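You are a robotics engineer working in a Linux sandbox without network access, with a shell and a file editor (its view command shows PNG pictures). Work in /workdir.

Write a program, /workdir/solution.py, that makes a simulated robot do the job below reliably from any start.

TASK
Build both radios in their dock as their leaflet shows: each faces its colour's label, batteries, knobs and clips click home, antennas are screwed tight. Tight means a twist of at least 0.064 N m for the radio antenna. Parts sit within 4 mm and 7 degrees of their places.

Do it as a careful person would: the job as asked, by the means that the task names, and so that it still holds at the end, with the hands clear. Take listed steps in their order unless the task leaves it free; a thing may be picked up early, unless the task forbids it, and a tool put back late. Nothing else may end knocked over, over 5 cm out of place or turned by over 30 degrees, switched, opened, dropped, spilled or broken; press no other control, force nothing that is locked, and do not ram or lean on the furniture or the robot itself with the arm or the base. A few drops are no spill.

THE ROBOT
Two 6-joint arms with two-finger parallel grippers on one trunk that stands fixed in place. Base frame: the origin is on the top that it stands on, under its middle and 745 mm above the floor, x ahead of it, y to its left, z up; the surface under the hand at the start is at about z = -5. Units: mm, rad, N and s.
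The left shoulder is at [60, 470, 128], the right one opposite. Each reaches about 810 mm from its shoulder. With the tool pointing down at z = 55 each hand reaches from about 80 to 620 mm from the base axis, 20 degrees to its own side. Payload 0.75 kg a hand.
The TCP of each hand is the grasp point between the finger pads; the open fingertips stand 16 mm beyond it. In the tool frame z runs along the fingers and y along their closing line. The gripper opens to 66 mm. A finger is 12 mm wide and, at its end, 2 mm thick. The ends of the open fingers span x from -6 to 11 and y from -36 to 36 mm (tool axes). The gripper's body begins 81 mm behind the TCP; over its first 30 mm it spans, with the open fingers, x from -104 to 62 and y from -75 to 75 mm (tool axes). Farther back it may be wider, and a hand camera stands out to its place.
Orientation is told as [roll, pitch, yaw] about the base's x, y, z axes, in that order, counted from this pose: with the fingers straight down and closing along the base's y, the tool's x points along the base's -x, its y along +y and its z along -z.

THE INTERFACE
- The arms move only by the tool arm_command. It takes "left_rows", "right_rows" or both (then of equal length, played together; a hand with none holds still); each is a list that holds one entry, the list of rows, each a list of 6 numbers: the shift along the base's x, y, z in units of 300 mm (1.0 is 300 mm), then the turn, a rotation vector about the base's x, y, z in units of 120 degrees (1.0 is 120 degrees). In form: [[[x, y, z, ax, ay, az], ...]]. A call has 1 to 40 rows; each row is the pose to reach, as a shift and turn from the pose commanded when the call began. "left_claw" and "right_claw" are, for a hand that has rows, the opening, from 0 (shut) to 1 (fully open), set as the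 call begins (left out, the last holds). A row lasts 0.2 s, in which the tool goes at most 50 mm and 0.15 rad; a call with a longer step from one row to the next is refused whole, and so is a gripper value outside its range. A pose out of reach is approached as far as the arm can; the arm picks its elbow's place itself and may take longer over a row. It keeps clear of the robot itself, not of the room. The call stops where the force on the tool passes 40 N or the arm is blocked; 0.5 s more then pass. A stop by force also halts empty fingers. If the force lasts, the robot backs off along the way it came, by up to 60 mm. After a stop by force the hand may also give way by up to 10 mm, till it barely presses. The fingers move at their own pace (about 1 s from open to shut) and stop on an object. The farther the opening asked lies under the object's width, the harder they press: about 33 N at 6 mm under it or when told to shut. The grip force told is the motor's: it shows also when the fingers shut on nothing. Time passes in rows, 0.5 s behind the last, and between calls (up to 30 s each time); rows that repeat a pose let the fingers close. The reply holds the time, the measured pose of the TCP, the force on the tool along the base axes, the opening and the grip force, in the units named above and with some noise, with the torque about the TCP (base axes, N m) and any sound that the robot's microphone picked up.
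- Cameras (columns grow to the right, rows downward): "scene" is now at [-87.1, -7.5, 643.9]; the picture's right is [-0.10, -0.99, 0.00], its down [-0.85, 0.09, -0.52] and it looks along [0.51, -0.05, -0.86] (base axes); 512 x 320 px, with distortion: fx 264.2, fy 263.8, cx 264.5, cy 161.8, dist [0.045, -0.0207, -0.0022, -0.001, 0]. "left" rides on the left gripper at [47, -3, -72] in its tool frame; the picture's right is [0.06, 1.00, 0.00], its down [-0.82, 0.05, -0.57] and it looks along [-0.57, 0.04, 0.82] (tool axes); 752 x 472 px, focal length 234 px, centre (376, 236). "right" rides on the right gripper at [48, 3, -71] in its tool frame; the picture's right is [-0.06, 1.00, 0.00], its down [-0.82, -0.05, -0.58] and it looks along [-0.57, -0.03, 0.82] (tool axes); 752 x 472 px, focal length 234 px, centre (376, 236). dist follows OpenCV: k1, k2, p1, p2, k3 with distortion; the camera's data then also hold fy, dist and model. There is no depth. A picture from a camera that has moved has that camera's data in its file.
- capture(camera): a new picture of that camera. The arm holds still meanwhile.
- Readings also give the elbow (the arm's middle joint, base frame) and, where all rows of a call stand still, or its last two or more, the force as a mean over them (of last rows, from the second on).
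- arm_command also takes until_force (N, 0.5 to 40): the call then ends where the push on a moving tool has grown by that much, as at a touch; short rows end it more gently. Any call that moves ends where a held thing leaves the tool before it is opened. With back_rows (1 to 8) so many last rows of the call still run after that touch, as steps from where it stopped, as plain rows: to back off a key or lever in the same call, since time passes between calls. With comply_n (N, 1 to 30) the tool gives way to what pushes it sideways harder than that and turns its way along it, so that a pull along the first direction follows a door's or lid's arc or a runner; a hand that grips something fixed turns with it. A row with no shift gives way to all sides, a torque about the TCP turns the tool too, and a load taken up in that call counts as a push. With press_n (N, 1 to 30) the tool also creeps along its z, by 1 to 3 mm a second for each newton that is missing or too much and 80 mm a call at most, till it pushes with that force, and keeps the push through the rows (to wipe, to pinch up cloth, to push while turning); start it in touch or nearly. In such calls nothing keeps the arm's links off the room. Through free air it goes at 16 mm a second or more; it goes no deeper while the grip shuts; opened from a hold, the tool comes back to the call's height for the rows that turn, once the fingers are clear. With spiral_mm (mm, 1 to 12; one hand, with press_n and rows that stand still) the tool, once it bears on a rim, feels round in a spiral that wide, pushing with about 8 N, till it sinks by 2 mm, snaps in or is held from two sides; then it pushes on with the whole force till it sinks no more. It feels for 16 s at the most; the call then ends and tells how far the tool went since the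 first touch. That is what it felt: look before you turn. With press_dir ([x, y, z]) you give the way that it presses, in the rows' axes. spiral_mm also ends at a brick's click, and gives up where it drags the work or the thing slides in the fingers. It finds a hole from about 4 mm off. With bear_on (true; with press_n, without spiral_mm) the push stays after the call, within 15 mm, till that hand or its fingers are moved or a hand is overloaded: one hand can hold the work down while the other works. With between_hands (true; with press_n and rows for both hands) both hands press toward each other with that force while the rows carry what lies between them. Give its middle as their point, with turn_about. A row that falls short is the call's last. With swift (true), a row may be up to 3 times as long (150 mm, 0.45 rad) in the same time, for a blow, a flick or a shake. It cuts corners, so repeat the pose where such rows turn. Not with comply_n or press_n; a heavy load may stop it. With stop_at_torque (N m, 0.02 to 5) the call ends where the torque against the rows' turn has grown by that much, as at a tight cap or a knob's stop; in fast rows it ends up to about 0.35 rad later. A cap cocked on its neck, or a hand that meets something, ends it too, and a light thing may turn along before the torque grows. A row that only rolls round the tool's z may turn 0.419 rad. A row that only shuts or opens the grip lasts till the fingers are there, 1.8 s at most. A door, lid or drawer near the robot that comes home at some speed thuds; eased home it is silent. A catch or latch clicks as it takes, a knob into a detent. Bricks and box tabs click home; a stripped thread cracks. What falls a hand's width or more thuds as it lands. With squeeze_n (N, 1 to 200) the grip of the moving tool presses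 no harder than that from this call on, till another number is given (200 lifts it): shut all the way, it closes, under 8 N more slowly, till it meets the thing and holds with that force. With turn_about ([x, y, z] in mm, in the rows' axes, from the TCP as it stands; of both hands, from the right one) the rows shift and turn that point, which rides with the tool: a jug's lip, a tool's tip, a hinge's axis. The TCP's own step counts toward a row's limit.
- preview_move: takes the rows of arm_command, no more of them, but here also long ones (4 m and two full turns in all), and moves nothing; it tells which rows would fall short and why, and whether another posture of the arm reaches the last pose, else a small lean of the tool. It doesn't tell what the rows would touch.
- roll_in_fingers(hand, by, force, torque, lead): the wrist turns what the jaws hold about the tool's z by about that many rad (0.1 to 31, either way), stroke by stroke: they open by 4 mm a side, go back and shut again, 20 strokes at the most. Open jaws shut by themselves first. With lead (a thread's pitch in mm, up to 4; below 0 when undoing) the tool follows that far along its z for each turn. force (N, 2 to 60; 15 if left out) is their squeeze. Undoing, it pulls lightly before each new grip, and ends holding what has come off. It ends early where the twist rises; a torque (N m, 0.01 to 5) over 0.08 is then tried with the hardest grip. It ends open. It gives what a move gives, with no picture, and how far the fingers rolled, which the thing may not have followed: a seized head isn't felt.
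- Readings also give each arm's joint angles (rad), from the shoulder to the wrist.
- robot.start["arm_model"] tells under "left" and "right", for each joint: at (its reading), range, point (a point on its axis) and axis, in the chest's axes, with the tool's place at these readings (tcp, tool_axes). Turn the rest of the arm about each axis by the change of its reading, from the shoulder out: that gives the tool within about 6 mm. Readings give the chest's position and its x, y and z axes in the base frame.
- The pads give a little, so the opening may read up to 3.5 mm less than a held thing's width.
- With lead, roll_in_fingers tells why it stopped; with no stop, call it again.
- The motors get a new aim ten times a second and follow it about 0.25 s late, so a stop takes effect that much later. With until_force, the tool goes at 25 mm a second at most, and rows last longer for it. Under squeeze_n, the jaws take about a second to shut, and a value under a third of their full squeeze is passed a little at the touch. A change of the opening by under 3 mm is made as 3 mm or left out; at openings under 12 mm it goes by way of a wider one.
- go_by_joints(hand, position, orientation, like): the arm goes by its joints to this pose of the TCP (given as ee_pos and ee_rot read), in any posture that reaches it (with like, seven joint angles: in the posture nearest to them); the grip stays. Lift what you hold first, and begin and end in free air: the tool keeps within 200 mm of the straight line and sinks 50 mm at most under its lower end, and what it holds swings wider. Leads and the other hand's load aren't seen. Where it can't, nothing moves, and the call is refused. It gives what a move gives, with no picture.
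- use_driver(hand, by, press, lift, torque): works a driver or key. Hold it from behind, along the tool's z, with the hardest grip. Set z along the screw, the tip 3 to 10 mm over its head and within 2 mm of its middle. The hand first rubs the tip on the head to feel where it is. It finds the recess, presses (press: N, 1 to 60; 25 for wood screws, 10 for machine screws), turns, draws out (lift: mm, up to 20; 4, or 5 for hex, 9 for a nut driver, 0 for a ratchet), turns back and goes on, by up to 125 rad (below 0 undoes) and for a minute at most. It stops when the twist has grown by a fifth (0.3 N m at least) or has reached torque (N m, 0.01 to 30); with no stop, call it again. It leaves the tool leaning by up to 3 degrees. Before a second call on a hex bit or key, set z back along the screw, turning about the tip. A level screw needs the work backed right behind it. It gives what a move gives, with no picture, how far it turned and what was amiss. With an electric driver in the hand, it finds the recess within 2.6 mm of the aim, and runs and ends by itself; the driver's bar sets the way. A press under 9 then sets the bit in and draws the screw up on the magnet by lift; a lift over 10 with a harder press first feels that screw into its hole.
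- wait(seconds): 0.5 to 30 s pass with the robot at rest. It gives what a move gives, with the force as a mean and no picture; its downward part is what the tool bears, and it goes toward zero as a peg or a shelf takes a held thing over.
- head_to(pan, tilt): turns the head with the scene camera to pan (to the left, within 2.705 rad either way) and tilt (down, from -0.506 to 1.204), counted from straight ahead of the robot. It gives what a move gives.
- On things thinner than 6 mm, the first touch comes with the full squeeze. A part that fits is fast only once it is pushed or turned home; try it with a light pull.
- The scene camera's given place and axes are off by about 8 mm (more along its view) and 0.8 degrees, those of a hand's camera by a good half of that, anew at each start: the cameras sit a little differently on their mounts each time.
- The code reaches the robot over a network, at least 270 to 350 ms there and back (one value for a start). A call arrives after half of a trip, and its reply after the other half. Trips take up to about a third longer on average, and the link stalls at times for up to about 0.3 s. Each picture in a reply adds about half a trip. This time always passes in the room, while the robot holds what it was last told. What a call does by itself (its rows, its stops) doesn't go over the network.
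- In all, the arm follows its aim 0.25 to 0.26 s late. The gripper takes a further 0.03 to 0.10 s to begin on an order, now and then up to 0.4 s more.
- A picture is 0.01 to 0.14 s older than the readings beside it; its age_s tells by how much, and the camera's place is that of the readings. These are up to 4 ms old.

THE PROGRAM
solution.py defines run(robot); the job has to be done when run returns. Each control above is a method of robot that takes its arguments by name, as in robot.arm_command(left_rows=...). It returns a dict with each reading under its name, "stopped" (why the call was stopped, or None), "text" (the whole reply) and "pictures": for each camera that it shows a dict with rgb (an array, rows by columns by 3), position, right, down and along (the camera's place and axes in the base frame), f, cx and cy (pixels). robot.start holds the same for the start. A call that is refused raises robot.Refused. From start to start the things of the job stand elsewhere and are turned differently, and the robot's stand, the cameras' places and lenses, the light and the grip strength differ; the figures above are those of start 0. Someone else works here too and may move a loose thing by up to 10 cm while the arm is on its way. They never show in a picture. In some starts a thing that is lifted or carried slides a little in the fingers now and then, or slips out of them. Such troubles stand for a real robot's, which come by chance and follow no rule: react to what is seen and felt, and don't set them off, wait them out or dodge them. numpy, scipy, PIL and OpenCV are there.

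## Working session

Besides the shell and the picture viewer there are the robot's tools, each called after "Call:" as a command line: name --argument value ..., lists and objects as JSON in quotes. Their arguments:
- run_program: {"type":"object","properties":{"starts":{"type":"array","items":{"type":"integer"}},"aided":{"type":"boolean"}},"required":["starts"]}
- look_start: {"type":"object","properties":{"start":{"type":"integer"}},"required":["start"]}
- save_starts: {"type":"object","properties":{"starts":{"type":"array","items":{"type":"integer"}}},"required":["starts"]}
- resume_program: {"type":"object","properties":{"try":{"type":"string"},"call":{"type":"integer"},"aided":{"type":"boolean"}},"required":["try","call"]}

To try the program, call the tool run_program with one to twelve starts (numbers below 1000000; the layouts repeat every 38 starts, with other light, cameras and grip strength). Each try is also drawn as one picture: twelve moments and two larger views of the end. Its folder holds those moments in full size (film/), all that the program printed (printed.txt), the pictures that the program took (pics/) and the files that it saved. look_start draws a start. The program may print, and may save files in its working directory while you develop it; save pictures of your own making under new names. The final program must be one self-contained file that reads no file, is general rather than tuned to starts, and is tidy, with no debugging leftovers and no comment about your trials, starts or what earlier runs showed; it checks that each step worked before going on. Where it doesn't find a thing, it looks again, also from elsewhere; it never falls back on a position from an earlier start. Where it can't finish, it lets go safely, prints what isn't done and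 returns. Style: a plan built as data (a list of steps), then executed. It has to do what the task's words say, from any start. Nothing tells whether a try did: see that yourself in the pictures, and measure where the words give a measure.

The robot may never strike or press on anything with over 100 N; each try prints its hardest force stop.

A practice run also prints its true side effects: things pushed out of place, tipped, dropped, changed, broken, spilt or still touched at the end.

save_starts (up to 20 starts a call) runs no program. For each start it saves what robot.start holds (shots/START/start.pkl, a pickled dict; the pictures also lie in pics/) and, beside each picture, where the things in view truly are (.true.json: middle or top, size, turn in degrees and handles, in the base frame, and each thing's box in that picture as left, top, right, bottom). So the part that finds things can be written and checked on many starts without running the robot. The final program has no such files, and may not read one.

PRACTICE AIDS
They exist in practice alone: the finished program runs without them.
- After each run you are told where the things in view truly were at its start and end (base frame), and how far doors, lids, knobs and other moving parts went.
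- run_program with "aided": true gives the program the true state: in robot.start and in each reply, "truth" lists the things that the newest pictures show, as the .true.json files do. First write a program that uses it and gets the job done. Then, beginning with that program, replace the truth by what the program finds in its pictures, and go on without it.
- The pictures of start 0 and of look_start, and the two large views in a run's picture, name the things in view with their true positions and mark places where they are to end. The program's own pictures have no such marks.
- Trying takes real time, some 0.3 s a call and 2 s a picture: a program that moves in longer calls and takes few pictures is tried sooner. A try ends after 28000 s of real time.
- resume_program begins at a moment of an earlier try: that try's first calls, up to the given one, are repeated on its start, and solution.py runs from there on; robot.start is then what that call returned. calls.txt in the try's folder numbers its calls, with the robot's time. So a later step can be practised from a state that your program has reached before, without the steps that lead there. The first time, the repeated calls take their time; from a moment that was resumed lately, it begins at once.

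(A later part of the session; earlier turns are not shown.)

```bash
cd /workdir && cat src/e_*.py src/f_*.py src/g_*.py
```

```text
# ---------------------------------------------------------------- keeping clear

def finger_balls():
    """Balls (x, y, z, radius) on the skin of a finger; y counts outward from the pad."""
    sections = np.array([(-70, -25, 25, 6, 30), (-50, -31, 30, 6, 28), (-35, -26, 24, 5, 25),
                         (-15, -16.5, 16.5, 3, 17), (0, -9, 13, 1.2, 10), (16, -2, 9, 0, 2.5)])
    balls = []
    for z in (16, 12, 8, 4, 0, -5, -10, -15, -22, -29, -36, -44, -52, -61):
        x0, x1, y0, y1 = (np.interp(z, sections[:, 0], column) for column in sections.T[1:])
        spacing = 6 - (z - 16) / 10
        across = [(x, y) for x in np.linspace(x0, x1, int((x1 - x0) / spacing) + 2) for y in (y0, y1)]
        along = [(x, y) for x in (x0, x1) for y in np.linspace(y0, y1, int((y1 - y0) / spacing) + 2)[1:-1]]
        balls += [(x, y, z, 0) for x, y in across + along]
    return np.array(balls)


FINGER_BALLS = finger_balls()
HAND_BALLS = np.array([(x, y, -85, 20) for x in (-22, 0, 22) for y in np.linspace(-63, 63, 7)]
                      + [(x, y, -115, 29) for x in (-54, -79, -104) for y in (-13, 13)]
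                      + [(0, 0, z, 40) for z in (-115, -145, -175, -205)] + [(47, 0, -82, 19)])
FOREARM_SHARES, FOREARM_RADIUS = np.linspace(0, .9, 8)[:, None], 42.0
ROBOT = Shape(lathe(0, 0, [(-20, 60), (50, 60)], spacing=30), lathe(0, 0, [(0, 35), (700, 35)], spacing=30),
              *[box((-160, 168), (s * 357, s * 580), (-20, 22), spacing=50) for s in SIDES],
              *[lathe(60, s * 470, [(0, 105), (85, 92), (190, 75)], spacing=30) for s in SIDES])


def hand_balls(gap, load=None, grasp=None):
    """Groups of balls that stand for the hand, and for the shape that it holds by that grasp, in the tool's frame."""
    fingers = np.vstack([(FINGER_BALLS + (0, gap / 2, 0, 0)) * (1, s, 1, 1) for s in SIDES])
    groups = [HAND_BALLS, fingers[fingers[:, 2] > -12], fingers[fingers[:, 2] <= -12]]
    return groups + ([np.pad(carry(inv(grasp), load.points), ((0, 0), (0, 1)))] if load else [])


def room_for(centres, radii, things, within):
    """For each set of balls, how far it stays from the table and the things, up to `within`."""
    room = np.minimum((centres[..., 2] - radii).min(-1) - TABLE_Z, within)
    reach, columns = within + np.max(radii), np.ascontiguousarray(centres.swapaxes(1, 2))
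    low, high = columns.min(2), columns.max(2)
    for thing in things:
        corners = carry(thing.pose, list(itertools.product(*zip(thing.shape.low, thing.shape.high))))
        near = (room > -3) & (low < corners.max(0) + reach).all(1) & (high > corners.min(0) - reach).all(1)
        if near.any():
            room[near] = np.minimum(room[near], (thing.distance(centres[near], reach) - radii).min(-1))
    return room


def hand_room(tools, balls, things, within=15.0):
    room = np.full(len(tools), float(within))
    for group in balls:
        open_ = room > -3
        room[open_] = np.minimum(room[open_], room_for(carry(tools[open_], group[:, :3]), group[:, 3], things, within))
    return room


def forearm(arm, joints):
    elbows, wrists = arm.model.elbow(joints), carry(arm.model.tool(joints), [-Z * HAND])
    return elbows[:, None] * (1 - FOREARM_SHARES) + wrists * FOREARM_SHARES


def arm_room(arm, joints, balls, things, within=15.0):
    return np.minimum(hand_room(arm.model.tool(joints), balls, things, within),
                      room_for(forearm(arm, joints), FOREARM_RADIUS, things, within))


def arm_as_things(arm):
    """Coarse hulls around an arm's links, for the other arm to keep off."""
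    star = np.array(list(itertools.product((-1, 1), repeat=3))) * .85
    balls, elbow = np.vstack(hand_balls(arm.gap)), arm.model.elbow(arm.joints)
    hand = carry(arm.tool, (balls[:, None, :3] + star * (balls[:, None, 3:] + 3)).reshape(-1, 3))
    limbs = [np.vstack([end + star * FOREARM_RADIUS for end in (elbow, other)])
             for other in (carry(arm.tool, -Z * HAND), arm.model.shoulder()[:3, 3])]
    return [Thing(Shape(Solid(corners, spacing=30))) for corners in [hand] + limbs]


def find_way(arm, goal, balls, things):
    """Joint angles to pass on a free way to the goal, or None."""
    ends = np.array([arm.joints, goal])
    room_at_ends = np.minimum(arm_room(arm, ends, balls, things, 20) - 1.5, 18)
    tips = arm.model.tool(ends)[:, :3, 3]

    def free(a, b):
        path = np.linspace(a, b, int(np.max(np.abs(b - a) * (6, 6, 5, 2, 2.5, 1.3)) * 6) + 2)
        away = length(arm.model.tool(path)[:, None, :3, 3] - tips)
        needed = np.minimum((room_at_ends + .15 * np.maximum(away - 10, 0)).min(1), 18)
        return within_limits(path[away.min(1) > 60]).all() and (arm_room(arm, path, balls, things, 20) >= needed).all()

    def raised(joints, by):
        higher = arm.model.joints(moved(arm.model.tool(joints), np.r_[Z * by, 0, 0, 0]))
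        higher[[3, 5]] = np.where(np.abs(higher - joints)[[3, 5]].max() < 1, higher[[3, 5]], joints[[3, 5]])
        return np.clip(higher, LOWEST + .02, np.minimum(HIGHEST - .02, (9, 9, 9, 9, 1.78, 9)))

    if free(*ends):
        return [goal]
    for up, down in ((60, 0), (0, 60), (60, 60), (130, 0), (0, 130), (130, 60), (60, 130), (130, 130), (220, 220)):
        corners = [ends[0], raised(ends[0], up), raised(goal, down), goal]
        if all(free(a, b) for a, b in zip(corners, corners[1:])):
            return corners[1:]
    for _ in range(150):
        drawn = [raised(end, DICE.uniform(30, 200)) + DICE.normal(size=6) * (.15, .1, .1, .2, .1, .3)
                 + DICE.uniform(0, .4) * np.array([0, -1, 1, 0, 0, 0]) for end in ends]
        corners = [ends[0], *np.clip(drawn, LOWEST + .02, HIGHEST - .02), goal]
        if all(free(a, b) for a, b in zip(corners, corners[1:])):
            return corners[1:]
    return None


# ---------------------------------------------------------------- finding things in pictures

def ink_masks(view):
    """Which pixels show each ink, judged against the colour of the bright ground."""
    rgb = cv2.GaussianBlur(view.rgb, (0, 0), .6).astype(np.float32)
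    light = rgb.mean(2)
    white = np.median(rgb[light >= np.percentile(light[view.blind == 0], 70)], 0)
    red, green, blue = np.moveaxis(rgb / white, 2, 0)
    masks = {YELLOW: (np.minimum(red, green * 1.15) - blue > .1 + .25 * red) & (green > .62 * red) & (green < 1.05 * red),
             BLUE: (blue - red > .09 + .3 * blue) & (blue > 1.12 * green),
             RED: (red - np.maximum(green, blue) > .07 + .3 * red) & (green - blue < .17 * red)}
    coloured = masks[YELLOW] | masks[BLUE] | masks[RED]
    masks[DARK] = (np.maximum(np.maximum(red, green), blue) < .46) & ~coloured
    level = np.log(light + 10)
    detail = cv2.GaussianBlur(np.abs(cv2.GaussianBlur(level, (0, 0), 1) - cv2.GaussianBlur(level, (0, 0), 2.5)), (0, 0), 1.5)
    busy = (detail > 2.8 * np.percentile(detail[(view.blind == 0) & (light < 245)], 25)).astype(np.uint8)
    masks[GREY] = (cv2.morphologyEx(busy, cv2.MORPH_CLOSE, np.ones((7, 7), np.uint8)) > 0) & ~coloured & (green < .95)
    return masks


def evidence(view, ink, known):
    """A picture that is 1 where the ink shows apart from the known things, 0 where it can't be told, else below 0."""
    masks = ink_masks(view)
    unknown = view.blind | view.cover([thing for thing in known if thing is not BOARD], 4 if ink == GREY else 2)
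    if ink == GREY:
        unknown |= view.cover([BOARD_RIM], 3)
    shown = masks[ink] & ((unknown if ink in (DARK, GREY) else view.blind) == 0)
    if ink in (YELLOW, BLUE):
        shown, unknown = ndimage.binary_fill_holes(shown), unknown | masks[DARK]
    if ink == DARK:
        unknown |= ndimage.binary_fill_holes(shown)
    away = cv2.distanceTransform(((unknown == 0) & ~shown).astype(np.uint8), cv2.DIST_L2, 3)
    return shown - np.minimum(away, 6) / 3


def ground(points):
    """The points of the board or the table under these."""
    points = np.asarray(points) * (1, 1, 0)
    return points + Z * TABLE_Z * (BOARD.distance(points - 5 * Z) > 0)[..., None]


def resting(shape, turns, spots):
    """The poses in which the shape, so turned, rests with its middle over these spots."""
    lowest = (shape.points @ turns[..., 2, :, None])[..., 0].min(-1)
    return pose(spots - turns @ shape.middle * (1, 1, 0) - Z * lowest[..., None], turns)


def likely_spots(clues, size):
    """The middles of the patches above the table on which most views agree; a clue is a view and its evidence."""
    grid = np.stack(np.meshgrid(np.arange(-540, 541, 4.0), np.arange(-300, 261, 4.0), [7, 25, 49], indexing="ij"), -1)
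    grid, votes = grid + ground(grid) * Z, np.zeros((2,) + grid.shape[:3])
    for view, image in clues:
        vote = sample(image, view.project(grid), False, 0) * np.minimum(1, (330 / length(grid - view.eye)) ** 3)
        votes += vote, np.abs(vote)
    agreed = np.maximum(votes[0] / (votes[1] + 1) - .3, 0) * (grid[..., 2] < 1.5 * size)
    spots, smooth = [], ndimage.gaussian_filter(agreed.sum(2), size / 12)
    for i, j in peaks(smooth, int(size / 4) * 2 + 1, 24):
        if smooth[i, j] > .03:
            weight = agreed ** 2 * (length(grid[..., :2] - grid[i, j, 0, :2]) < size) + 1e-12
            spots.append(np.tensordot(weight, grid, 3) / weight.sum())
    return spots


def rough_poses(kind, spot, clues, count):
    """Resting poses of the middle of a part near the spot, in which it lies best within its ink."""
    shape, found = kind.shape, []
    points = DICE.permutation(shape.points)[:90]
    tilts = ([X * 90, X * 55] if kind in KNOBS else [X * 90] if kind.round
             else [X * t for t in (0, 72, 96, 180, -90)] + [Y * 90, Y * -90])
    headings = range(0, 360, 20)
    for tilt, heading in [*itertools.product(tilts, headings), (0 * X, 0)]:
        spots = ground(spot + DICE.normal(size=(60, 3)) * shape.radius * .22)
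        spots[DOCK.distance(spots + Z) < -8, 2] = DOCK_TOP
        frames = resting(shape, rot(Z * heading * DEG) @ rot(tilt * DEG), spots)
        placed = carry(frames, points)
        merits = np.mean([sample(image, view.project(placed), True, 0).mean(1) for view, image in clues], 0)
        if kind not in KNOBS or tilt[0] != 90 or heading < 180:
            found.append((merits.max() - .2 * (tilt[0] == 55), frames[merits.argmax()] @ pose(shape.middle)))
    found.sort(key=lambda one: -one[0])
    return [frame for merit, frame in found[:count] if merit > max(.05, found[0][0] - .45)]


def sharpened(kind, middle, views, things):
    """Shifts a rough pose of a part's middle to where its outline shows best. Returns how well, and the part."""
    part = Part(kind, middle @ pose(-kind.shape.middle), views)
    marks = []
    for view in views:
        points, out, inks, weight = view.outline(part, things)
        if len(points) > 5:
            chosen = DICE.choice(len(points), 50, p=weight / weight.sum())
            marks.append((view, carry(inv(middle), points[chosen]), out[chosen], inks[chosen], weight.sum()))

    def merit(frames, blur):
        total = sum(size * view.contrast(view.project(carry(frames, points)), out, inks, blur).mean(-1)
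                    for view, points, out, inks, size in marks)
        return total / sum(mark[-1] for mark in marks)

    if not marks:
        return 0, part
    small = kind in KNOBS
    spread = doubt((3.5, 3.5, 1), (2, 2, 8)) if small else doubt(kind.shape.radius * np.array([.1, .1, .07]), 7)
    middle = hunt(middle, spread, merit, (2, 2, 1) if small else (6, 6, 4, 4, 2, 2), 160)
    part.pose = middle @ pose(-kind.shape.middle)
    return merit(middle, 1), part


def hole_on_top(knob):
    """Whether the views show the knob's dark hole at the end that is taken for its top; negative if at the other."""
    ring, vote = rot(Z * np.linspace(0, 2 * np.pi, 16, False)[:, None]) @ X, 0.0
    for view, (s, height) in itertools.product(knob.views, ((-1, 0), (1, knob.shape.high[2]))):
        inner, outer = (carry(knob.pose, ring * radius + Z * height) for radius in (1.5, 5.6))
        ray = view.eye - inner.mean(0)
        facing = s * unit(ray) @ knob.pose[:3, 2]
        if facing > .25 and view.shows(outer).all():
            inside, around = (np.median(sample(view.rgb, view.project(points)).max(1)) + 5.0 for points in (inner, outer))
            vote += s * np.clip(.82 - inside / around, -.18, .18) * (facing * 300 / length(ray)) ** 2
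    return vote


def peaks(values, width, count):
    """The indices of the highest local maxima, highest first."""
    places = np.argwhere(values == ndimage.maximum_filter(values, width))
    return places[np.argsort(-values[tuple(places.T)])[:count]]


def find_dock(view):
    """The pose of the robot's base in the dock's frame, from a view whose pose is in the base frame; or None."""
    in_base, light = view.pose, view.rgb.mean(2)
    darker = cv2.GaussianBlur(light, (0, 0), view.f / 10) - cv2.GaussianBlur(light, (0, 0), view.f / 16)
    spots = [spot for spot in view.on_level(peaks(darker, 31, 12)[:, ::-1], 30) if spot[0] > 100 and length(spot) < 600]
    best = 0, in_base
    for heading, spot in itertools.product(sorted(range(-180, 180, 15), key=abs), spots[:3]):
        view.pose = inv(pose(spot * (1, 1, 0), rot(Z * (heading - 90) * DEG))) @ in_base
        lever = np.eye(6)
        lever[:3, 3:] = np.cross(view.eye, np.eye(3))
        share = locate_camera(view, lever @ doubt((14, 10, 10), (1, 1, 6)) @ lever.T)
        best = max(best, (share, view.pose), key=lambda found: found[0])
        if share > .8:
            break
    share, view.pose = best
    turn = rot(Z * change(in_base, view.pose)[5])
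    return pose(view.eye - turn @ in_base[:3, 3], turn) if share > .6 else None


# ---------------------------------------------------------------- what the robot knows

WORK_AREA = np.array([(x, y, 5.0) for x in range(-460, 461, 40) for y in range(-220, 201, 40)])


class Bench:
    """The arms, the things on the table and the pictures taken of them."""

    def __init__(self, robot, needed=()):
        self.robot, self.arms = robot, [Arm(robot, side) for side in SIDES]
        self.scenery, self.parts, self.views = list(FIXTURES), [], []
        self.radios, self.needed = {}, list(needed)

    def other(self, arm):
        return self.arms[arm.side < 0]

    def things(self, *apart):
        return [thing for thing in self.scenery + self.parts if thing not in apart]

    def obstacles(self, arm, *apart):
        return self.things(arm.load, *apart) + arm_as_things(self.other(arm))

    def seat(self, step):
        return self.radios.get(step.side, DOCK).pose @ pose(step.seat)

    def confirm(self, part, view):
        part.views.append(view)
        share = self.refit(part, part.views, pose(part.middle), doubt((2, 2, .3), (.7, .7, 4)))
        debug_view(self, view, part, share)  # DEBUG

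    def is_free(self, part, frame):
        points = carry(frame, part.shape.points)
        return all(other.distance(points).min() > 2 for other in self.parts if other is not part)

    def travel(self, arm, goal, gap=None):
        balls = hand_balls(max(arm.gap, gap or 0), arm.load and arm.load.shape, arm.grasp)
        way = find_way(arm, goal, balls, self.obstacles(arm))
        if way is None:
            raise Setback("no free way for the %s arm" % arm.name)
        reply = arm.follow(arm.paced(way), gap, dwell=2)
        if reply["stopped"]:
            raise Setback("the %s arm was stopped on its way: %s" % (arm.name, reply["stopped"]))

    def reach(self, arm, tool, gap=None):
        other = self.other(arm)
        if np.abs(other.joints - other.rest).max() > .1:
            self.travel(other, other.rest)
        self.travel(arm, np.clip(arm.model.joints(arm.eased(tool)), LOWEST - .05, HIGHEST + .05), gap)

    def find_bearings(self):
        for arm in self.arms:
            arm.follow(arm.paced([arm.rest]), OPEN)
        picture = self.robot.capture(camera="scene")["pictures"]["scene"]
        view = View(picture, camera_pose(picture))
        base = find_dock(view)
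        self.scenery.append(Thing(ROBOT, base))
        self.scenery += [Thing(LEAFLET, pose((s * 220, 260, TABLE_Z))) for s in SIDES]
        for arm in self.arms:
            arm.model = Calibration(base @ arm.shoulder, arm.mount)
        self.scene = view

    def look(self, arm):
        view = arm.capture()
        if arm.load:
            arm.load.pose = arm.tool @ inv(arm.grasp)
        view.share = locate_camera(view, arm.model.camera_doubt(arm.joints), self.parts)
        if view.share > .5:
            arm.model.add(arm.joints, view.pose, fixture_pull(view, self.parts, 2))
        self.views.append(view)
        return view

    def refit(self, part, views, pivot, spread, reaches=(7, 5, 3, 2, 2)):
        """Lays a part on the views' edges; its spread is about the pivot pose. Returns the share of outline that fits."""
        before, things = part.pose, self.things()
        attached, axes = inv(pivot) @ before, np.kron(np.eye(2), pivot[:3, :3])

        def pull(frame, reach):
            part.pose = frame @ attached
            return sum(view.pull(view.outline(part, things), frame[:3, 3], reach) for view in views)

        part.pose = settle(pivot, pull, reaches, axes @ spread @ axes.T) @ attached
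        if part.kind.round:
            part.pose = pose(part.pose[:3, 3], rot(swing(before[:3, 2], part.pose[:3, 2])) @ before[:3, :3])
        return self.share(part, views)

    def share(self, part, views):
        return share_of(sum(view.support(view.outline(part, self.things())) for view in views))

    def identify(self, kind, spot, clues):
        """The best guess at a part of this kind near the spot, and its score from 0 to 1."""
        clues = [clue for clue in clues if clue[0].shows(spot)]
        clues = sorted(clues, key=lambda clue: length(clue[0].eye - spot) + 200 * (sample(clue[1], clue[0].project(spot)) == 0))[:6]
        views, best = [view for view, _ in clues], (0, None)
        if len(views) < 2:
            return best
        guesses = [sharpened(kind, middle, views[:5], self.things()) for middle in rough_poses(kind, spot, clues, 12)]
        for _, part in sorted(guesses, key=lambda guess: -guess[0])[:3]:
            share = self.refit(part, views, pose(part.middle), doubt(2, 1.5 if kind in KNOBS else 5), (4, 3, 3, 2, 2))
            best = max(best, (share, part), key=lambda guess: guess[0])
        if best[1] and kind is BATTERIES:
            for axis, frame in itertools.product((X, Y, Z), [best[1].pose]):
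                part = Part(kind, frame, views)
                part.flip(axis)
                best = max(best, (self.refit(part, views, pose(part.middle), doubt(1, 2), (3, 2)), part), key=lambda guess: guess[0])
        return best

    def missing(self):
        wanted = Counter(self.needed)
        wanted.subtract(part.kind for part in self.loose())
        return [kind for kind, count in wanted.items() if count > 0]

    def loose(self):
        return [part for part in self.parts if part not in self.radios.values()]

    def detect(self, views):
        """Looks for the missing parts in these views."""
        for ink in (YELLOW, BLUE, RED, DARK, GREY):
            if not any(kind.ink == ink for kind in self.missing()):
                continue
            clues = [(view, evidence(view, ink, self.things())) for view in views]
            for spot in likely_spots(clues, min(kind.shape.radius for kind in self.missing() if kind.ink == ink)):
                kinds = [kind for kind in self.missing() if kind.ink == ink]
                if kinds and all(part.distance(spot) > 4 for part in self.parts):
                    guesses = [self.identify(kind, spot, clues) for kind in kinds]
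                    score, part = max(guesses, key=lambda guess: guess[0])
                    trace("  spot", spot, [(kind.name, round(float(g[0]), 2)) for kind, g in zip(kinds, guesses)])  # DEBUG
                    if score > .55:
                        self.parts.append(part)
                        part.score = score  # DEBUG
                        if part.kind in KNOBS and hole_on_top(part) > 0:
                            part.flip(X)

    def sweep(self, arm, points, count):
        """Takes pictures from high above that together show these points from several sides."""
        lean = rot(DICE.normal(size=(1500, 3)) * (.25, .25, 0))
        tools = pose(DICE.uniform((-460, -220, 190), (460, 130, 215), (1500, 3)),
                     lean @ rot(Z * DICE.uniform(-np.pi, np.pi, (1500, 1))) @ DOWN)
        joints = arm.model.joints(tools[lean[:, 2, 2] > .87])
        joints = joints[within_limits(joints)]
        joints = joints[arm_room(arm, joints, hand_balls(OPEN), self.obstacles(arm), 40) >= 40]
        probe = View(self.robot.start["pictures"][arm.name], arm.mount)
        probe.blind = probe.cover(fingers_at(np.eye(4), OPEN), 20)
        cameras = arm.model.camera(joints)
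        worth = probe.shows(carry(arm.mount @ inv(cameras), points))
        worth = worth * np.minimum(1, (280 / length(points - cameras[:, None, :3, 3])) ** 3)
        seen, views = np.zeros(len(points)), []
        for _ in range(count):
            novelty = np.min([length(joints - view.joints) for view in views] + [np.ones(len(joints))], 0)
            best = np.argmax(novelty * (worth / (.5 + seen) ** 2).sum(1))
            seen += worth[best]
            self.travel(arm, joints[best], OPEN)
            views.append(self.look(arm))
        return views

    def see_fingers(self, arm, views):
        """Calibrates the camera's mount by the fingers, which stand out in the mean of the views."""
        view = View(self.robot.start["pictures"][arm.name], arm.model.mount())
        view.rgb, fingers = np.mean([v.rgb for v in views], 0).astype(np.uint8), fingers_at(np.eye(4), OPEN)

        def pull(mount, reach):
            view.pose = mount
            return view.pull(view.outlines(fingers), view.eye, reach) * np.r_[np.ones(6), -1]

        mount = settle(view.pose, pull, (14, 10, 7, 5, 3, 2, 2), arm.model.spread[12:, 12:] + doubt(.5, .2))
        arm.model.add_fingers(mount, pull(mount, 2))
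        arm.mean_view = view

    def survey(self):
        for arm in self.arms:
            views = self.sweep(arm, DOCK.shape.points[::10], 3)
            views += self.sweep(arm, WORK_AREA[WORK_AREA[:, 0] * arm.side > 0], 6)
            self.see_fingers(arm, views)
            self.travel(arm, arm.rest)
```

```bash
cd /workdir && cat src/h_*.py src/i_*.py src/j_*.py
```

```text
# ---------------------------------------------------------------- choosing grasps

STAND_OFF, LIFT = 50.0, 45.0
REGRASP_COST = 12.0
SPINS = spin(Z * np.arange(0, 360, 15)[:, None] * DEG)
SPOTS = [(x, y, 0) for x in range(-350, 351, 25) for y in range(-90, 111, 20)]
HOOKS = [pose((s * 325, -30, 7), rot(Z * turn)) @ pose(Y * 2) for s in SIDES for turn in (0, np.pi)]
Move = namedtuple("Move", "cost arm grip start end last")


def backed(tool, by):
    return tool @ pose(-Z * by)


def lifted(tool, by):
    return pose(Z * by) @ tool


def likenesses(kind, frame):
    """The poses in which a part fills the same room as in this one; the first has a round part's x level."""
    if not kind.round:
        return frame[None]
    axis = frame[:3, 2]
    across = unit(np.cross(Z if abs(axis[2]) < .98 else Y, axis))
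    return pose(frame[:3, 3], np.stack([across, np.cross(axis, across), axis], 1)) @ SPINS


def parking_poses(bench, part, count):
    """Free places where a part can be put down for a new grasp; the same ones are tried each time."""
    dice, shape, things = np.random.default_rng(count), part.shape, bench.things(part)
    between_arms = [(x, y, z) for x in range(-60, 61, 20) for y, z in ((-88, 0), (-165, TABLE_Z), (-200, TABLE_Z))]
    tilts = dice.choice(part.kind.rests[:1] * 2 + part.kind.rests, (8 * count, 1))
    turns = dice.choice(SPINS[:, :3, :3], 8 * count) @ rot(X * tilts * DEG)
    frames = resting(shape, turns, dice.choice(SPOTS + between_arms * 4, 8 * count))
    points = carry(frames, shape.points)
    on_board = BOARD.distance(points * (1, 1, 0) - 5 * Z)
    level = (on_board < -3).all(1) | (on_board > 10).all(1)
    frames = frames[level & (room_for(points + Z * 12, 0, things, 11) >= 11)][:count]
    hooks = [hook for hook in HOOKS if part.kind is CLIPS and bench.is_free(part, hook)]
    return np.array([*frames, *hooks])


def access_costs(arm, tools, width, opening, things):
    """For each tool pose, how awkward it is to come open along the fingers and leave shut upward; inf if impossible."""
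    costs = np.full(len(tools), np.inf)
    alive = np.flatnonzero(within_limits(arm.model.joints(tools))) if len(tools) else []
    if not len(alive):
        return costs
    tools = tools[alive]
    away = arm.eased(np.array([backed(tools, 20), backed(tools, STAND_OFF), lifted(tools, LIFT)]))
    joints = arm.model.joints(np.array([tools, *away]))
    room = np.where(within_limits(joints).all(0) & (np.abs(joints - joints[0]).max((0, 2)) < .8), 8.0, 0)
    for station, gap in ((0, opening), (0, width), (1, opening), (2, opening), (3, width)):
        free = room > 1
        if free.any():
            room[free] = np.minimum(room[free], arm_room(arm, joints[station, free], hand_balls(gap), things, 8))
    slack = np.maximum(np.minimum(joints - LOWEST, HIGHEST - joints).min((0, 2)), 0)
    awkward = 5 / np.maximum(room - .7, .1) + .15 / (slack + .08) + (1 + tools[:, 2, 2]) * 2 + 1 / joints[0, :, 2] ** 2
    costs[alive] = np.where(room > 1, awkward, np.inf)
    return costs


def hold_costs(bench, part, frames, lean=78):
    """The cost of holding the part at each of these poses, with each arm, by each grip; the tool leans so far at most."""
    poses, widths, openings, own_costs = (np.array(column) for column in zip(*part.kind.grips))
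    tools = frames[:, None] @ poses
    usable = (-tools[..., 2, 2] > np.cos(lean * DEG)) & (np.abs(tools[..., 2, 1]) < (.3 if part.kind.round else .75))
    costs = np.full((len(frames), 2, len(poses)), np.inf)
    for (k, arm), (width, opening) in itertools.product(enumerate(bench.arms), set(zip(widths, openings))):
        chosen = usable & (widths == width) & (openings == opening)
        costs[:, k][chosen] = access_costs(arm, tools[chosen], width, opening, bench.things(part))
    return costs + own_costs + 4 * np.abs(tools[:, None, :, 2, 1])


def next_move(bench, part, goal):
    """The first move of the best chain of grasps that ends with the part set straight down at the goal, or None."""
    starts, goals = likenesses(part.kind, part.pose), likenesses(part.kind, goal)
    taking, finishing = hold_costs(bench, part, starts), 3 * hold_costs(bench, part, goals, 8)
    if not np.isfinite(taking).any():
        return None
    for count in (0, 120, 600):
        ends, leaving = goals, finishing
        if count:
            stops = parking_poses(bench, part, count)
            ends, stopping = np.concatenate([goals, stops]), hold_costs(bench, part, stops)
            for _ in range(4):
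                onward = (stopping + leaving.min(0)).min((1, 2), keepdims=True)
                leaving = np.concatenate([finishing, stopping + onward + REGRASP_COST])
        totals = taking.min(0) + leaving.min(0)
        if np.isfinite(totals).any():
            a, g = np.unravel_index(totals.argmin(), totals.shape)
            start, end = taking[:, a, g].argmin(), leaving[:, a, g].argmin()
            return Move(totals[a, g], bench.arms[a], part.kind.grips[g], starts[start], ends[end], end < len(goals))
    return None


# ---------------------------------------------------------------- handling parts

def approach(bench, arm, part, grasp, gap):
    """Looks at a loose part from close by and brings the tool to that pose in its frame."""
    bench.reach(arm, backed(part.pose @ grasp, STAND_OFF), gap)
    bench.confirm(part, bench.look(arm))
    tool = part.pose @ grasp
    near = arm.eased(backed(tool, 20))
    arm.slide(near)
    arm.trim(near, PINCH, 1.2, 3)
    arm.slide(tool, 7)
    arm.trim(tool, PINCH, 1.2)
    if length(carry(arm.tool, PINCH) - carry(tool, PINCH)) > 5:
        raise Setback("the fingers did not get to the " + part.kind.name)


def check_hold(arm, width):
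    if not width - 4.5 < arm.gap < width + 2:
        raise Setback("the %s is not in the fingers" % arm.load.kind.name)


def take(bench, part, move):
    arm, grip, part.pose = move.arm, move.grip, move.start
    approach(bench, arm, part, grip.pose, grip.opening)
    arm.grip(0, squeeze_n=200)
    off = change(pose(PINCH), inv(arm.tool) @ part.pose @ grip.pose @ pose(PINCH)) * (1, 0, 1, .5, 1, 0)
    arm.load, arm.grasp = part, grip.pose @ pose(PINCH) @ inv(moved(pose(PINCH), off))
    trace("  gripped", arm.gap, off * [1, 1, 1, 57, 57, 57])  # DEBUG
    check_hold(arm, grip.width)
    arm.slide(lifted(arm.tool, 15), 8)
    arm.slide(arm.eased(lifted(arm.tool, LIFT - 15)))
    check_hold(arm, grip.width)


def see_load(bench, arm, host=None):
    """Measures how the load sits in the fingers and where its host stands. Returns what turns a true pose into a read one."""
    view, part = bench.look(arm), arm.load
    tool = view.pose @ inv(arm.model.mount())
    down, spread, fits = unit(-tool[2, :3] * (1, 0, 1)), doubt((.6, .3, .6), (1, 4, 1)), []
    spread[:3, :3] += 9 * np.outer(down, down)
    for turned, slid in itertools.product((0, -6, 6, -14, 14), (0, 3, 6, 9, 12, 16, -4)):
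        part.pose = tool @ pose(PINCH + down * slid, rot(Y * turned * DEG)) @ pose(-PINCH) @ inv(arm.grasp)
        share = bench.refit(part, [view], tool @ pose(PINCH), spread, (5, 4, 3, 2, 2))
        off = change(tool @ pose(PINCH), part.pose @ arm.grasp @ pose(PINCH))
        fits.append((share - .006 * length(off[:3]) - (length(off[3:]) / (25 * DEG)) ** 2, share, part.pose))
        if share > .92 or (len(fits) > 6 and max(fit[1] for fit in fits) > .8):
            break
    _, share, part.pose = max(fits, key=lambda fit: fit[0])
    debug_view(bench, view, part, share, change(pose(PINCH), inv(tool) @ part.pose @ arm.grasp @ pose(PINCH)))  # DEBUG
    arm.grasp = inv(part.pose) @ tool
    if host:
        host.views.append(view)
        share = bench.refit(host, host.views, host.pose, doubt((.5, .5, .1), (.3, .3, 1)))
        debug_view(bench, view, host, share)  # DEBUG
    return arm.tool @ inv(tool)


def hover(bench, arm, frame, height):
    bench.reach(arm, lifted(frame, height) @ pose(Y * 8 * (arm.load.kind in (BATTERIES, CLIPS))) @ arm.grasp)


def let_go(arm, gap):
    arm.ease_off()
    if arm.load:
        arm.load.pose, arm.load.views = arm.tool @ inv(arm.grasp), []
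    arm.load, tool = None, arm.tool
    arm.grip(gap)
    near, far = arm.eased(backed(tool, 20)), arm.eased(backed(tool, STAND_OFF))
    arm.follow(arm.paced([*arm.line(near), *arm.line(far, near)], 12))


def park(bench, part, move):
    """Puts the part down where it can be taken in a better way."""
    arm = move.arm
    hover(bench, arm, move.end, 35)
    tool = see_load(bench, arm) @ move.end @ arm.grasp
    arm.slide(lifted(tool, 10), 8)
    arm.trim(lifted(tool, 10), PINCH, 1.2, 3)
    for push in (2, 4, 6):
        if arm.tool[2, 3] > tool[2, 3] + 1.2:
            arm.slide(tool, 4, push=push)
    trace("  parked", change(tool, arm.tool) * [1, 1, 1, 57, 57, 57], arm.force)  # DEBUG
    let_go(arm, move.grip.opening)
    part.pose = move.end


def insert(bench, part, move, step):
    """Lowers the part through the mouth of its seat. Returns the tool's pose for the part at home."""
    arm, host = move.arm, bench.radios.get(step.side)
    turn = inv(bench.seat(step)) @ move.end
    hover(bench, arm, move.end, step.mouth + 25)
    home = see_load(bench, arm, host) @ bench.seat(step) @ turn @ arm.grasp
    for attempt in range(14):
        aside = pose(rot(Z * 2.4 * attempt) @ X * .2 * max(attempt - 2, 0) + Y * step.back)
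        arm.slide(aside @ lifted(home, step.mouth + 6), 8)
        if attempt % 3 == 0:
            home = see_load(bench, arm, host) @ bench.seat(step) @ turn @ arm.grasp
        arm.trim(aside @ lifted(home, step.mouth + 5), PINCH if part.kind is CLIPS else inv(arm.grasp)[:3, 3], .9, 3)
        for depth in (7, 9):
            arm.slide(aside @ lifted(home, step.mouth - depth), 4, push=0)
            trace("  entered", carry(arm.tool, PINCH) - carry(home, PINCH), arm.force)  # DEBUG
            check_hold(arm, move.grip.width)
            if arm.tool[2, 3] < home[2, 3] + step.mouth - 3 or "snap" in arm.heard:
                arm.slide(pose(-Y * step.back) @ home, 7, push=3)
                trace("  lowered", change(home, arm.tool) * [1, 1, 1, 57, 57, 57], arm.force)  # DEBUG
                return pose(-Y * step.back) @ home
        if host:
            host.views = []
    raise Setback("the %s does not go into its place" % part.kind.name)


def set_down(bench, move, step, home):
    let_go(move.arm, move.grip.opening)


def click_home(bench, move, step, home):
    arm = move.arm
    for force, aside in ((12, 0), (20, 0), (28, 0), (30, -2 * Y), (30, 2 * X), (30, -2 * X), (33, 2 * Y)):
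        if "snap" not in arm.heard:
            arm.follow([arm.model.joints(pose(aside * np.ones(3)) @ home)] * 4, push=force)
            trace("  pressed", force, arm.heard, change(home, arm.tool) * [1, 1, 1, 57, 57, 57], arm.force)  # DEBUG
    if "snap" not in arm.heard:
        raise Setback("the %s did not click home" % step.kind.name)
    let_go(arm, move.grip.opening)


def screw_tight(bench, move, step, home):
    arm = move.arm
    arm.ease_off()
    arm.load.pose, arm.load = bench.seat(step), None
    arm.grip(30)
    for stroke in range(12):
        wound = np.r_[arm.joints[:5], -2.0]
        arm.follow(arm.paced([wound]))
        top = bench.seat(step) @ pose(Z * (50 - min(stroke, 4) * .5))
        arm.trim(pose(top[:3, 3], rot(swing(arm.tool[:3, 2], -top[:3, 2])) @ arm.tool[:3, :3]), np.zeros(3))
        arm.grip(0, squeeze_n=12)
        for half in (0, 2.0):
            reply = arm.follow(arm.paced([np.r_[arm.joints[:5], half]]), dwell=4)
            trace("  stroke", stroke, arm.joints[5], "twist %.3f" % arm.twist, arm.force, arm.tool[:3, 3] - top[:3, 3], arm.gap, arm.heard)  # DEBUG
        arm.grip(30)
        debug_truth(bench, arm, step)  # DEBUG
        if stroke >= 5:
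            break
    let_go(arm, 40)


# ---------------------------------------------------------------- the job

# seat: in the radio's frame, or in the dock's for a body; mouth: how far above it the part begins to be guided
Step = namedtuple("Step", "kind side seat mouth back fasten")
PLAN = [Step(YELLOW_BODY, -1, (-50, 0, 20), 22, 0, set_down),
        Step(BLUE_BODY, 1, (50, 0, 20), 22, 0, set_down),
        *[Step(BATTERIES, side, (0, 10, 26), 59, 1, click_home) for side in SIDES],
        *[Step(GREY_KNOBS, side, (0, -9, 110), 8, 0, click_home) for side in SIDES],
        *[Step(RED_KNOBS, side, (19.3, -9, 110), 8, 0, click_home) for side in SIDES],
        *[Step(CLIPS, side, (0, 13, 49), 7, .5, click_home) for side in SIDES],
        *[Step(ANTENNAS, side, (-19.3, -9, 110), 9, 0, screw_tight) for side in SIDES]]


def carry_out(bench, step):
    for _ in range(6):
        part = max((part for part in bench.parts if part.kind is step.kind), key=lambda part: part.middle[0] * step.side)
        move = next_move(bench, part, bench.seat(step))
        trace("==", step.kind.name, step.side, move.arm.name, float(move.cost), "last" if move.last else move.end[:3, 3], move.end[:3, 2], "lean", [round(np.arccos(-.99999 * (f @ move.grip.pose)[2, 2]) / DEG) for f in (move.start, move.end)], move.grip[1:])  # DEBUG
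        take(bench, part, move)
        if not move.last:
            park(bench, part, move)
            continue
        move.arm.heard = ""
        step.fasten(bench, move, step, insert(bench, part, move, step))
        view, host = bench.look(move.arm), bench.radios.get(step.side)
        if host:
            bench.refit(host, [view], host.pose, doubt((1, 1, .2), (.5, .5, 1.5)))
        part.pose = bench.seat(step)
        share = bench.refit(part, [view], part.pose, doubt((1, 1, 1 if host else .1), 1))
        debug_view(bench, view, part, share)  # DEBUG
        (host or part).views = [view]
        if host:
            host.shape = host.shape.joined(part.shape, step.seat)
            bench.parts.remove(part)
        else:
            bench.radios[step.side] = part
        return
```

```bash
cd /workdir && cat dev/tools.py dev/t_det.py dev/x_survey.py dev/x_aid.py dev/x1.py dev/mk.sh dev/rs.sh dev/ed.py dev/vs.py dev/t_plan.py; ls runs shots
```

```text
import sys,pickle,json,glob,time
sys.path.insert(0,'/workdir/dev')
from lib import *
import lib
from mont import mont
from tab import truth
np.set_printoptions(precision=2,suppress=True,linewidth=200)
def draw(v,things,z=2,bx=None,tag=None,col=(0,255,0),others=()):
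    bx=bx or (0,0,v.rgb.shape[1],v.rgb.shape[0])
    im=cv2.warpAffine(v.rgb[...,::-1].copy(),np.array([[z,0,-bx[0]*z+(z-1)/2],[0,z,-bx[1]*z+(z-1)/2]],float),(int((bx[2]-bx[0])*z),int((bx[3]-bx[1])*z)),flags=cv2.INTER_CUBIC)
    if things:
        for p in (v.project(v.outlines(things,others)[0])+.5-bx[:2])*z-.5:cv2.circle(im,(int(p[0]*8),int(p[1]*8)),5,col,-1,cv2.LINE_AA,3)
    if tag is not None: cv2.putText(im,str(tag),(3,14),0,.5,(0,0,255),1)
    return im
def around(v,p,r):
    u=v.project(np.array(p)[None])[0];return (int(u[0])-r,int(u[1])-r,int(u[0])+r,int(u[1])+r)
def show(ims,cols,name='a'):cv2.imwrite(f'/workdir/pics/{name}.png',mont(ims,cols))
def true_dock(T):
    A=sorted([t['centre'] for t in T if 'antenna' in t['name']],key=lambda c:-c[1]);A=np.array(A,float)
    R=rot(swing(X,unit((A[-1]-A[0])*(1,1,0))));return pose((A[0]+A[-1])/2-R@(0,70,42.5),R)
HALF={'body':59,'battery':39,'clip':34,'grey':11,'red':8.5,'antenna':42.5,'leaflet':132.5}
def true_pose(t,dock):
    h=[v for k,v in HALF.items() if k in t['name']]
    return inv(dock)@pose(t['centre'],rot(Z*t['yaw']*DEG)@rot(X*t['tilt']*DEG))@pose(-Z*(h[0] if h else 0))
class Fake:
    def __init__(s,start):s.start=start
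    def capture(s,**k):return s.next
    def arm_command(s,**k):return s.start
def rebuild(run,upto=18):
    L=pickle.load(open(f'/workdir/runs/{run}/log.pkl','rb'));r=Fake(L[0][2]);b=Bench(r);b.truth={}
    for n,kw,o in L:
        if len(b.views)>=upto:break
        for t in o.get('truth') or []:b.truth[t['name'],tuple(np.round(np.array(t['centre'])/1))]=t
        r.next=o
        if n=='capture':
            if kw['camera']=='scene':b.find_bearings()
            else:
                a=b.arms[kw['camera']=='right'];b.look(a);vs=[v for v in b.views if v.arm is a]
                if len(vs)==9:b.see_fingers(a,vs)
        else:
            for a in b.arms:a.read(o)
    T=[]
    for t in b.truth.values():
        if not any(t['name']==u['name'] and length(np.subtract(t['centre'],u['centre']))<14 for u in T):T.append(t)
    b.truth=T;b.D=true_dock(T)
    return b
KN={'yellow radio body':YELLOW_BODY,'blue radio body':BLUE_BODY,'battery pack':BATTERIES,'belt clip':CLIPS,'grey channel knob':GREY_KNOBS,'red volume knob':RED_KNOBS,'radio antenna':ANTENNAS}
def true_bench(s):
    st=pickle.load(open(f'/workdir/shots/{s}/start.pkl','rb'));b=Bench(Fake(st));T=truth(s);D=true_dock(T)
    b.scenery+=[Thing(ROBOT,inv(D))]+[Thing(LEAFLET,true_pose(t,D)) for t in T if 'leaf' in t['name']]
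    for a in b.arms:a.model=Calibration(inv(D)@a.shoulder,a.mount);a.joints=a.rest
    b.parts=[Part(KN[t['name']],true_pose(t,D)) for t in T if t['name'] in KN]
    return b
from tools import *
import os
lib.trace=(lambda *a:print(*a[1].round().astype(int),*['%s %.2f'%(k[:2],s) for k,s in a[2]],end='; ')) if os.environ.get('V') else (lambda *a:0)
for run in sys.argv[1:]:
    b=rebuild(run);b.needed=[s.kind for s in PLAN];t0=time.time()
    if os.environ.get('TL'):b.scenery[-2:]=[Thing(LEAFLET,true_pose(t,b.D)) for t in b.truth if 'leaf' in t['name']]
    b.detect(b.views);o=[]
    for p in b.parts:
        T=[t for t in b.truth if KN.get(t['name']) is p.kind];t=min(T,key=lambda t:length(carry(inv(b.D),t['centre'])-p.middle));P=true_pose(t,b.D)
        e=length(carry(inv(b.D),t['centre'])-p.middle);a=np.degrees(np.arccos(abs(P[:3,2]@p.pose[:3,2])*.99999)) if p.kind.round else length(change(P,p.pose)[3:])/DEG
        o.append('%s %.2f'%(p.kind.name[:2],p.score)+(' h%.2f'%-hole_on_top(p) if p.kind in KNOBS else '')+(' !e%.0f a%.0f'%(e,a) if e>2.5 or a>6 else ''))
    print(run[4:],'|'.join(o),'MISSING'*bool(b.missing()),*[k.name for k in b.missing()],'%ds'%(time.time()-t0),flush=True)


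import pickle
class Rec:
    """Wraps the robot, logs calls."""
    def __init__(s,r): s._r=r;s.start=r.start;s.Refused=r.Refused;s.log=[('start',{},r.start)]
    def __getattr__(s,n):
        def f(**kw):
            o=getattr(s._r,n)(**kw);s.log.append((n,kw,o));return o
        return f
def run(robot):
    robot=Rec(robot)
    try:
        b=Bench(robot);b.find_bearings();b.survey()
        print([round(v.share,2) for v in b.views])
    finally:
        pickle.dump(robot.log,open('log.pkl','wb'))


import pickle
np.set_printoptions(precision=1,suppress=True,linewidth=200)
class Rec:
    """Wraps the robot, logs calls."""
    def __init__(s,r): s._r=r;s.start=r.start;s.Refused=r.Refused;s.log=[('start',{},r.start)]
    def __getattr__(s,n):
        def f(**kw):
            o=getattr(s._r,n)(**kw);s.log.append((n,kw,o))
            x=[l for l in o.get('text','').split('\n') if l and not l.startswith(('left','right','chest','head','time_s'))]
            if x and n!='capture':trace('  [%d %s]'%(len(s.log)-1,n),' | '.join(x)[:300])
            return o
        return f
def true_dock(T):
    A=sorted([t['centre'] for t in T if 'antenna' in t['name']],key=lambda c:-c[1]);A=np.array(A,float)
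    R=rot(swing(X,unit((A[-1]-A[0])*(1,1,0))));return pose((A[0]+A[-1])/2-R@(0,70,42.5),R)
HALF={'body':59,'battery':39,'clip':34,'grey':11,'red':8.5,'antenna':42.5,'leaflet':132.5}
def true_pose(t,dock):
    h=[v for k,v in HALF.items() if k in t['name']]
    return inv(dock)@pose(t['centre'],rot(Z*t['yaw']*DEG)@rot(X*t['tilt']*DEG))@pose(-Z*(h[0] if h else 0))
KN={'yellow radio body':YELLOW_BODY,'blue radio body':BLUE_BODY,'battery pack':BATTERIES,'belt clip':CLIPS,'grey channel knob':GREY_KNOBS,'red volume knob':RED_KNOBS,'radio antenna':ANTENNAS}
def use_truth(b):
    T=[]
    for n,kw,o in b.robot.log:
        for t in o.get('truth') or []:
            if not any(t['name']==u['name'] and length(np.subtract(t['centre'],u['centre']))<14 for u in T):T.append(t)
    b.D=true_dock(T)
    b.scenery[-2:]=[Thing(LEAFLET,true_pose(t,b.D)) for t in T if 'leaf' in t['name']]
    b.parts=[Part(KN[t['name']],true_pose(t,b.D)) for t in T if t['name'] in KN]
    for p in b.parts:p.views=[v for v in b.views if v.shows(p.middle[None])[0] and length(v.eye-p.middle)<400]
def tell(b,part):
    T=[t for t in b.robot.log[-1][2].get('truth') or [] if KN.get(t['name']) is part.kind]
    if T:
        t=min(T,key=lambda t:length(true_pose(t,b.D)[:3,3]-part.pose[:3,3]))
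        trace('   truth',part.kind.name,true_pose(t,b.D)[:3,3],'tilt',t['tilt'],'rv',rotvec(true_pose(t,b.D)[:3,:3])/DEG,'| est',part.pose[:3,3],rotvec(part.pose[:3,:3])/DEG if not part.kind.round else part.pose[:3,2]/DEG)
import sys,types
_m=types.ModuleType('lib');_m.__dict__.update({k:v for k,v in globals().items() if not k.startswith('__')});sys.modules['lib']=_m
for _v in list(_m.__dict__.values()):
    if isinstance(_v,type) and _v.__module__ in('<run_path>','__main__'):_v.__module__='lib'
def _named(robot):
    d={k:v for k,v in _m.__dict__.items() if isinstance(v,(Shape,Thing,Kind))};d.update({'STAND%d'%i:t for i,t in enumerate(STANDS)});d['robot']=robot;return d
def save(b,name):
    ids={id(v):k for k,v in _named(b.robot).items()}
    class P(pickle.Pickler):
        def persistent_id(s,o):return ids.get(id(o))
    with open(name,'wb') as f:P(f).dump((b,b.robot.start))
    trace('saved',name,'at call',len(b.robot.log)-1)
def restore(robot,name):
    class U(pickle.Unpickler):
        def persistent_load(s,k):return _named(robot)[k]
    b,robot.start=U(open(name,'rb')).load();return b
def nearest_truth(b,o,kind,at):
    T=[t for t in o.get('truth') or [] if KN.get(t['name']) is kind]
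    return min(T,key=lambda t:length(true_pose(t,b.D)[:3,3]-at)) if T and hasattr(b,'D') else None
def debug_view(b,v,part,share,step=None):
    n=len(b.robot.log)-1;t=nearest_truth(b,b.robot.log[-1][2],part.kind,part.pose[:3,3]);o=['  #%d'%n,part.kind.name,'%.2f'%share]
    if step is not None:o+=['moved',step*[1,1,1,57,57,57]]
    if t:
        P=true_pose(t,b.D);m=part.kind.shape.middle*Z;o+=['true',carry(P,m)-part.pose[:3,:3]@m,'err',carry(part.pose,m)-carry(P,m),'tilt %d/%.0f'%(t['tilt'],np.arccos(part.pose[2,2]*.999999)/DEG)]
    trace(*o)
    z=2
    if getattr(debug_view,'n',0)!=n:debug_view.im=cv2.resize(v.rgb[:400,126:626,::-1],None,fx=z,fy=z,interpolation=cv2.INTER_CUBIC)
    debug_view.n=n;im=debug_view.im
    for p in (v.project(v.outline(part,b.things())[0])+.5-(126,0))*z-.5:cv2.circle(im,(int(p[0]*8),int(p[1]*8)),5,(0,255,0),-1,cv2.LINE_AA,3)
    cv2.imwrite('v%04d.jpg'%n,im)
def debug_truth(b,arm,step):
    t=nearest_truth(b,b.robot.capture(camera=arm.name),step.kind,b.seat(step)[:3,3])
    if t:trace('     true',true_pose(t,b.D)[:3,3],t['yaw'],t['tilt'])
def run(robot):
    robot=Rec(robot)
    try:
        b=Bench(robot);b.find_bearings();b.survey();use_truth(b)
        for k,step in enumerate(PLAN):
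            save(b,'state%d.pkl'%k);carry_out(b,step)
    finally:
        pickle.dump(robot.log,open('log.pkl','wb'))
#!/bin/sh
# usage: mk.sh [extra files]; builds dev/lib.py (library) and solution.py (library + extras)
cd /workdir; cat src/*.py > dev/lib.py; cat src/*.py "$@" > solution.py
#!/bin/sh
# rs.sh RUN K: builds a solution.py that resumes from that state
cd /workdir; sed "s/RUN/$1/; s/stateK/state$2/; s/\[K:/[$2:/" dev/x2.py > /tmp/x2.py; sh dev/mk.sh dev/x_aid.py /tmp/x2.py; grep "state$2.pkl" runs/$1/trace.txt
def sub(f,a,b,c=1):
    import glob
    f=glob.glob('/workdir/src/%s_*.py'%f)[0] if len(f)==1 else f
    s=open(f).read();assert a in s,(f,a);open(f,'w').write(s.replace(a,b,c))
def cut(f,a,z,b):
    "replace from a up to (not including) z; z=None: to the end"
    import glob
    f=glob.glob('/workdir/src/%s_*.py'%f)[0] if len(f)==1 else f
    s=open(f).read();i=s.index(a);j=len(s) if z is None else s.index(z,i+1);open(f,'w').write(s[:i]+b+s[j:])
import sys,cv2
sys.path.insert(0,'/workdir/dev')
from mont import mont
import os
r=sys.argv[1];n=sys.argv[2:];x0,y0,x1,y1=eval(os.environ.get('BOX','300,180,720,520'));c=min(len(n),3 if len(n)!=4 else 2);s=min(1,1300/(x1-x0)/c)
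ims=[]
for k in n:
    im=cv2.resize(cv2.imread('/workdir/runs/%s/v%04d.jpg'%(r,int(k)))[y0:y1,x0:x1],None,fx=s,fy=s,interpolation=cv2.INTER_AREA);cv2.putText(im,k,(3,14),0,.5,(0,0,255),1);ims.append(im)
cv2.imwrite('/workdir/pics/a.png',mont(ims,c))
from tools import *
SEAT=[(BATTERIES,(0,10,26)),(GREY_KNOBS,(0,-9,110)),(RED_KNOBS,(19.3,-9,110)),(CLIPS,(0,13,49)),(ANTENNAS,(-19.3,-9,110))]
for s in map(int,sys.argv[1:]):
    b=true_bench(s);t0=time.time();o=[];R={}
    for kind,side,seat in [(YELLOW_BODY,-1,None),(BLUE_BODY,1,None)]+[(k,sd,st) for k,st in SEAT for sd in SIDES]:
        c=[p for p in b.parts if p.kind is kind]
        if not c:o.append(kind.name[:2]+'?');continue
        p=max(c,key=lambda p:p.middle[0]*side)
        goal=pose((50*side,0,20)) if seat is None else R[side].pose@pose(seat)
        d=kind.name[:2]+':'
        for n in range(6):
            m=next_move(b,p,goal)
            if m is None:d+='NONE(%d,%d)'%tuple(p.middle[:2]);break
            if n==0:d+='%d'%m.cost
            d+=m.arm.name[0].upper();p.pose=m.end
            if m.last:break
        p.pose=goal
        if seat is None:R[side]=p
        else:R[side].shape=R[side].shape.joined(p.shape,seat);b.parts.remove(p)
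        o.append(d)
    print(s,' '.join(o),'%ds'%(time.time()-t0),flush=True)
runs:
002_start1
004_start2
005_start2
006_start2
006_start29
006_start4
007_start2
007_start22
007_start4
008_start2
009_start2
010_start2
011_start2
012_start0
012_start5
013_start5
014_start2
015_start2
016_start5
017_start5
018_start5
019_start4
020_start4
021_start4
022_start4
023_start4
024_start13
024_start14
024_start15
024_start17
024_start20
024_start26
024_start3
024_start34
024_start37
024_start7

shots:
0
1
10
11
12
13
14
15
16
17
18
19
2
20
21
22
23
24
25
26
27
28
29
3
30
31
32
33
34
35
36
37
4
5
6
7
8
9
```

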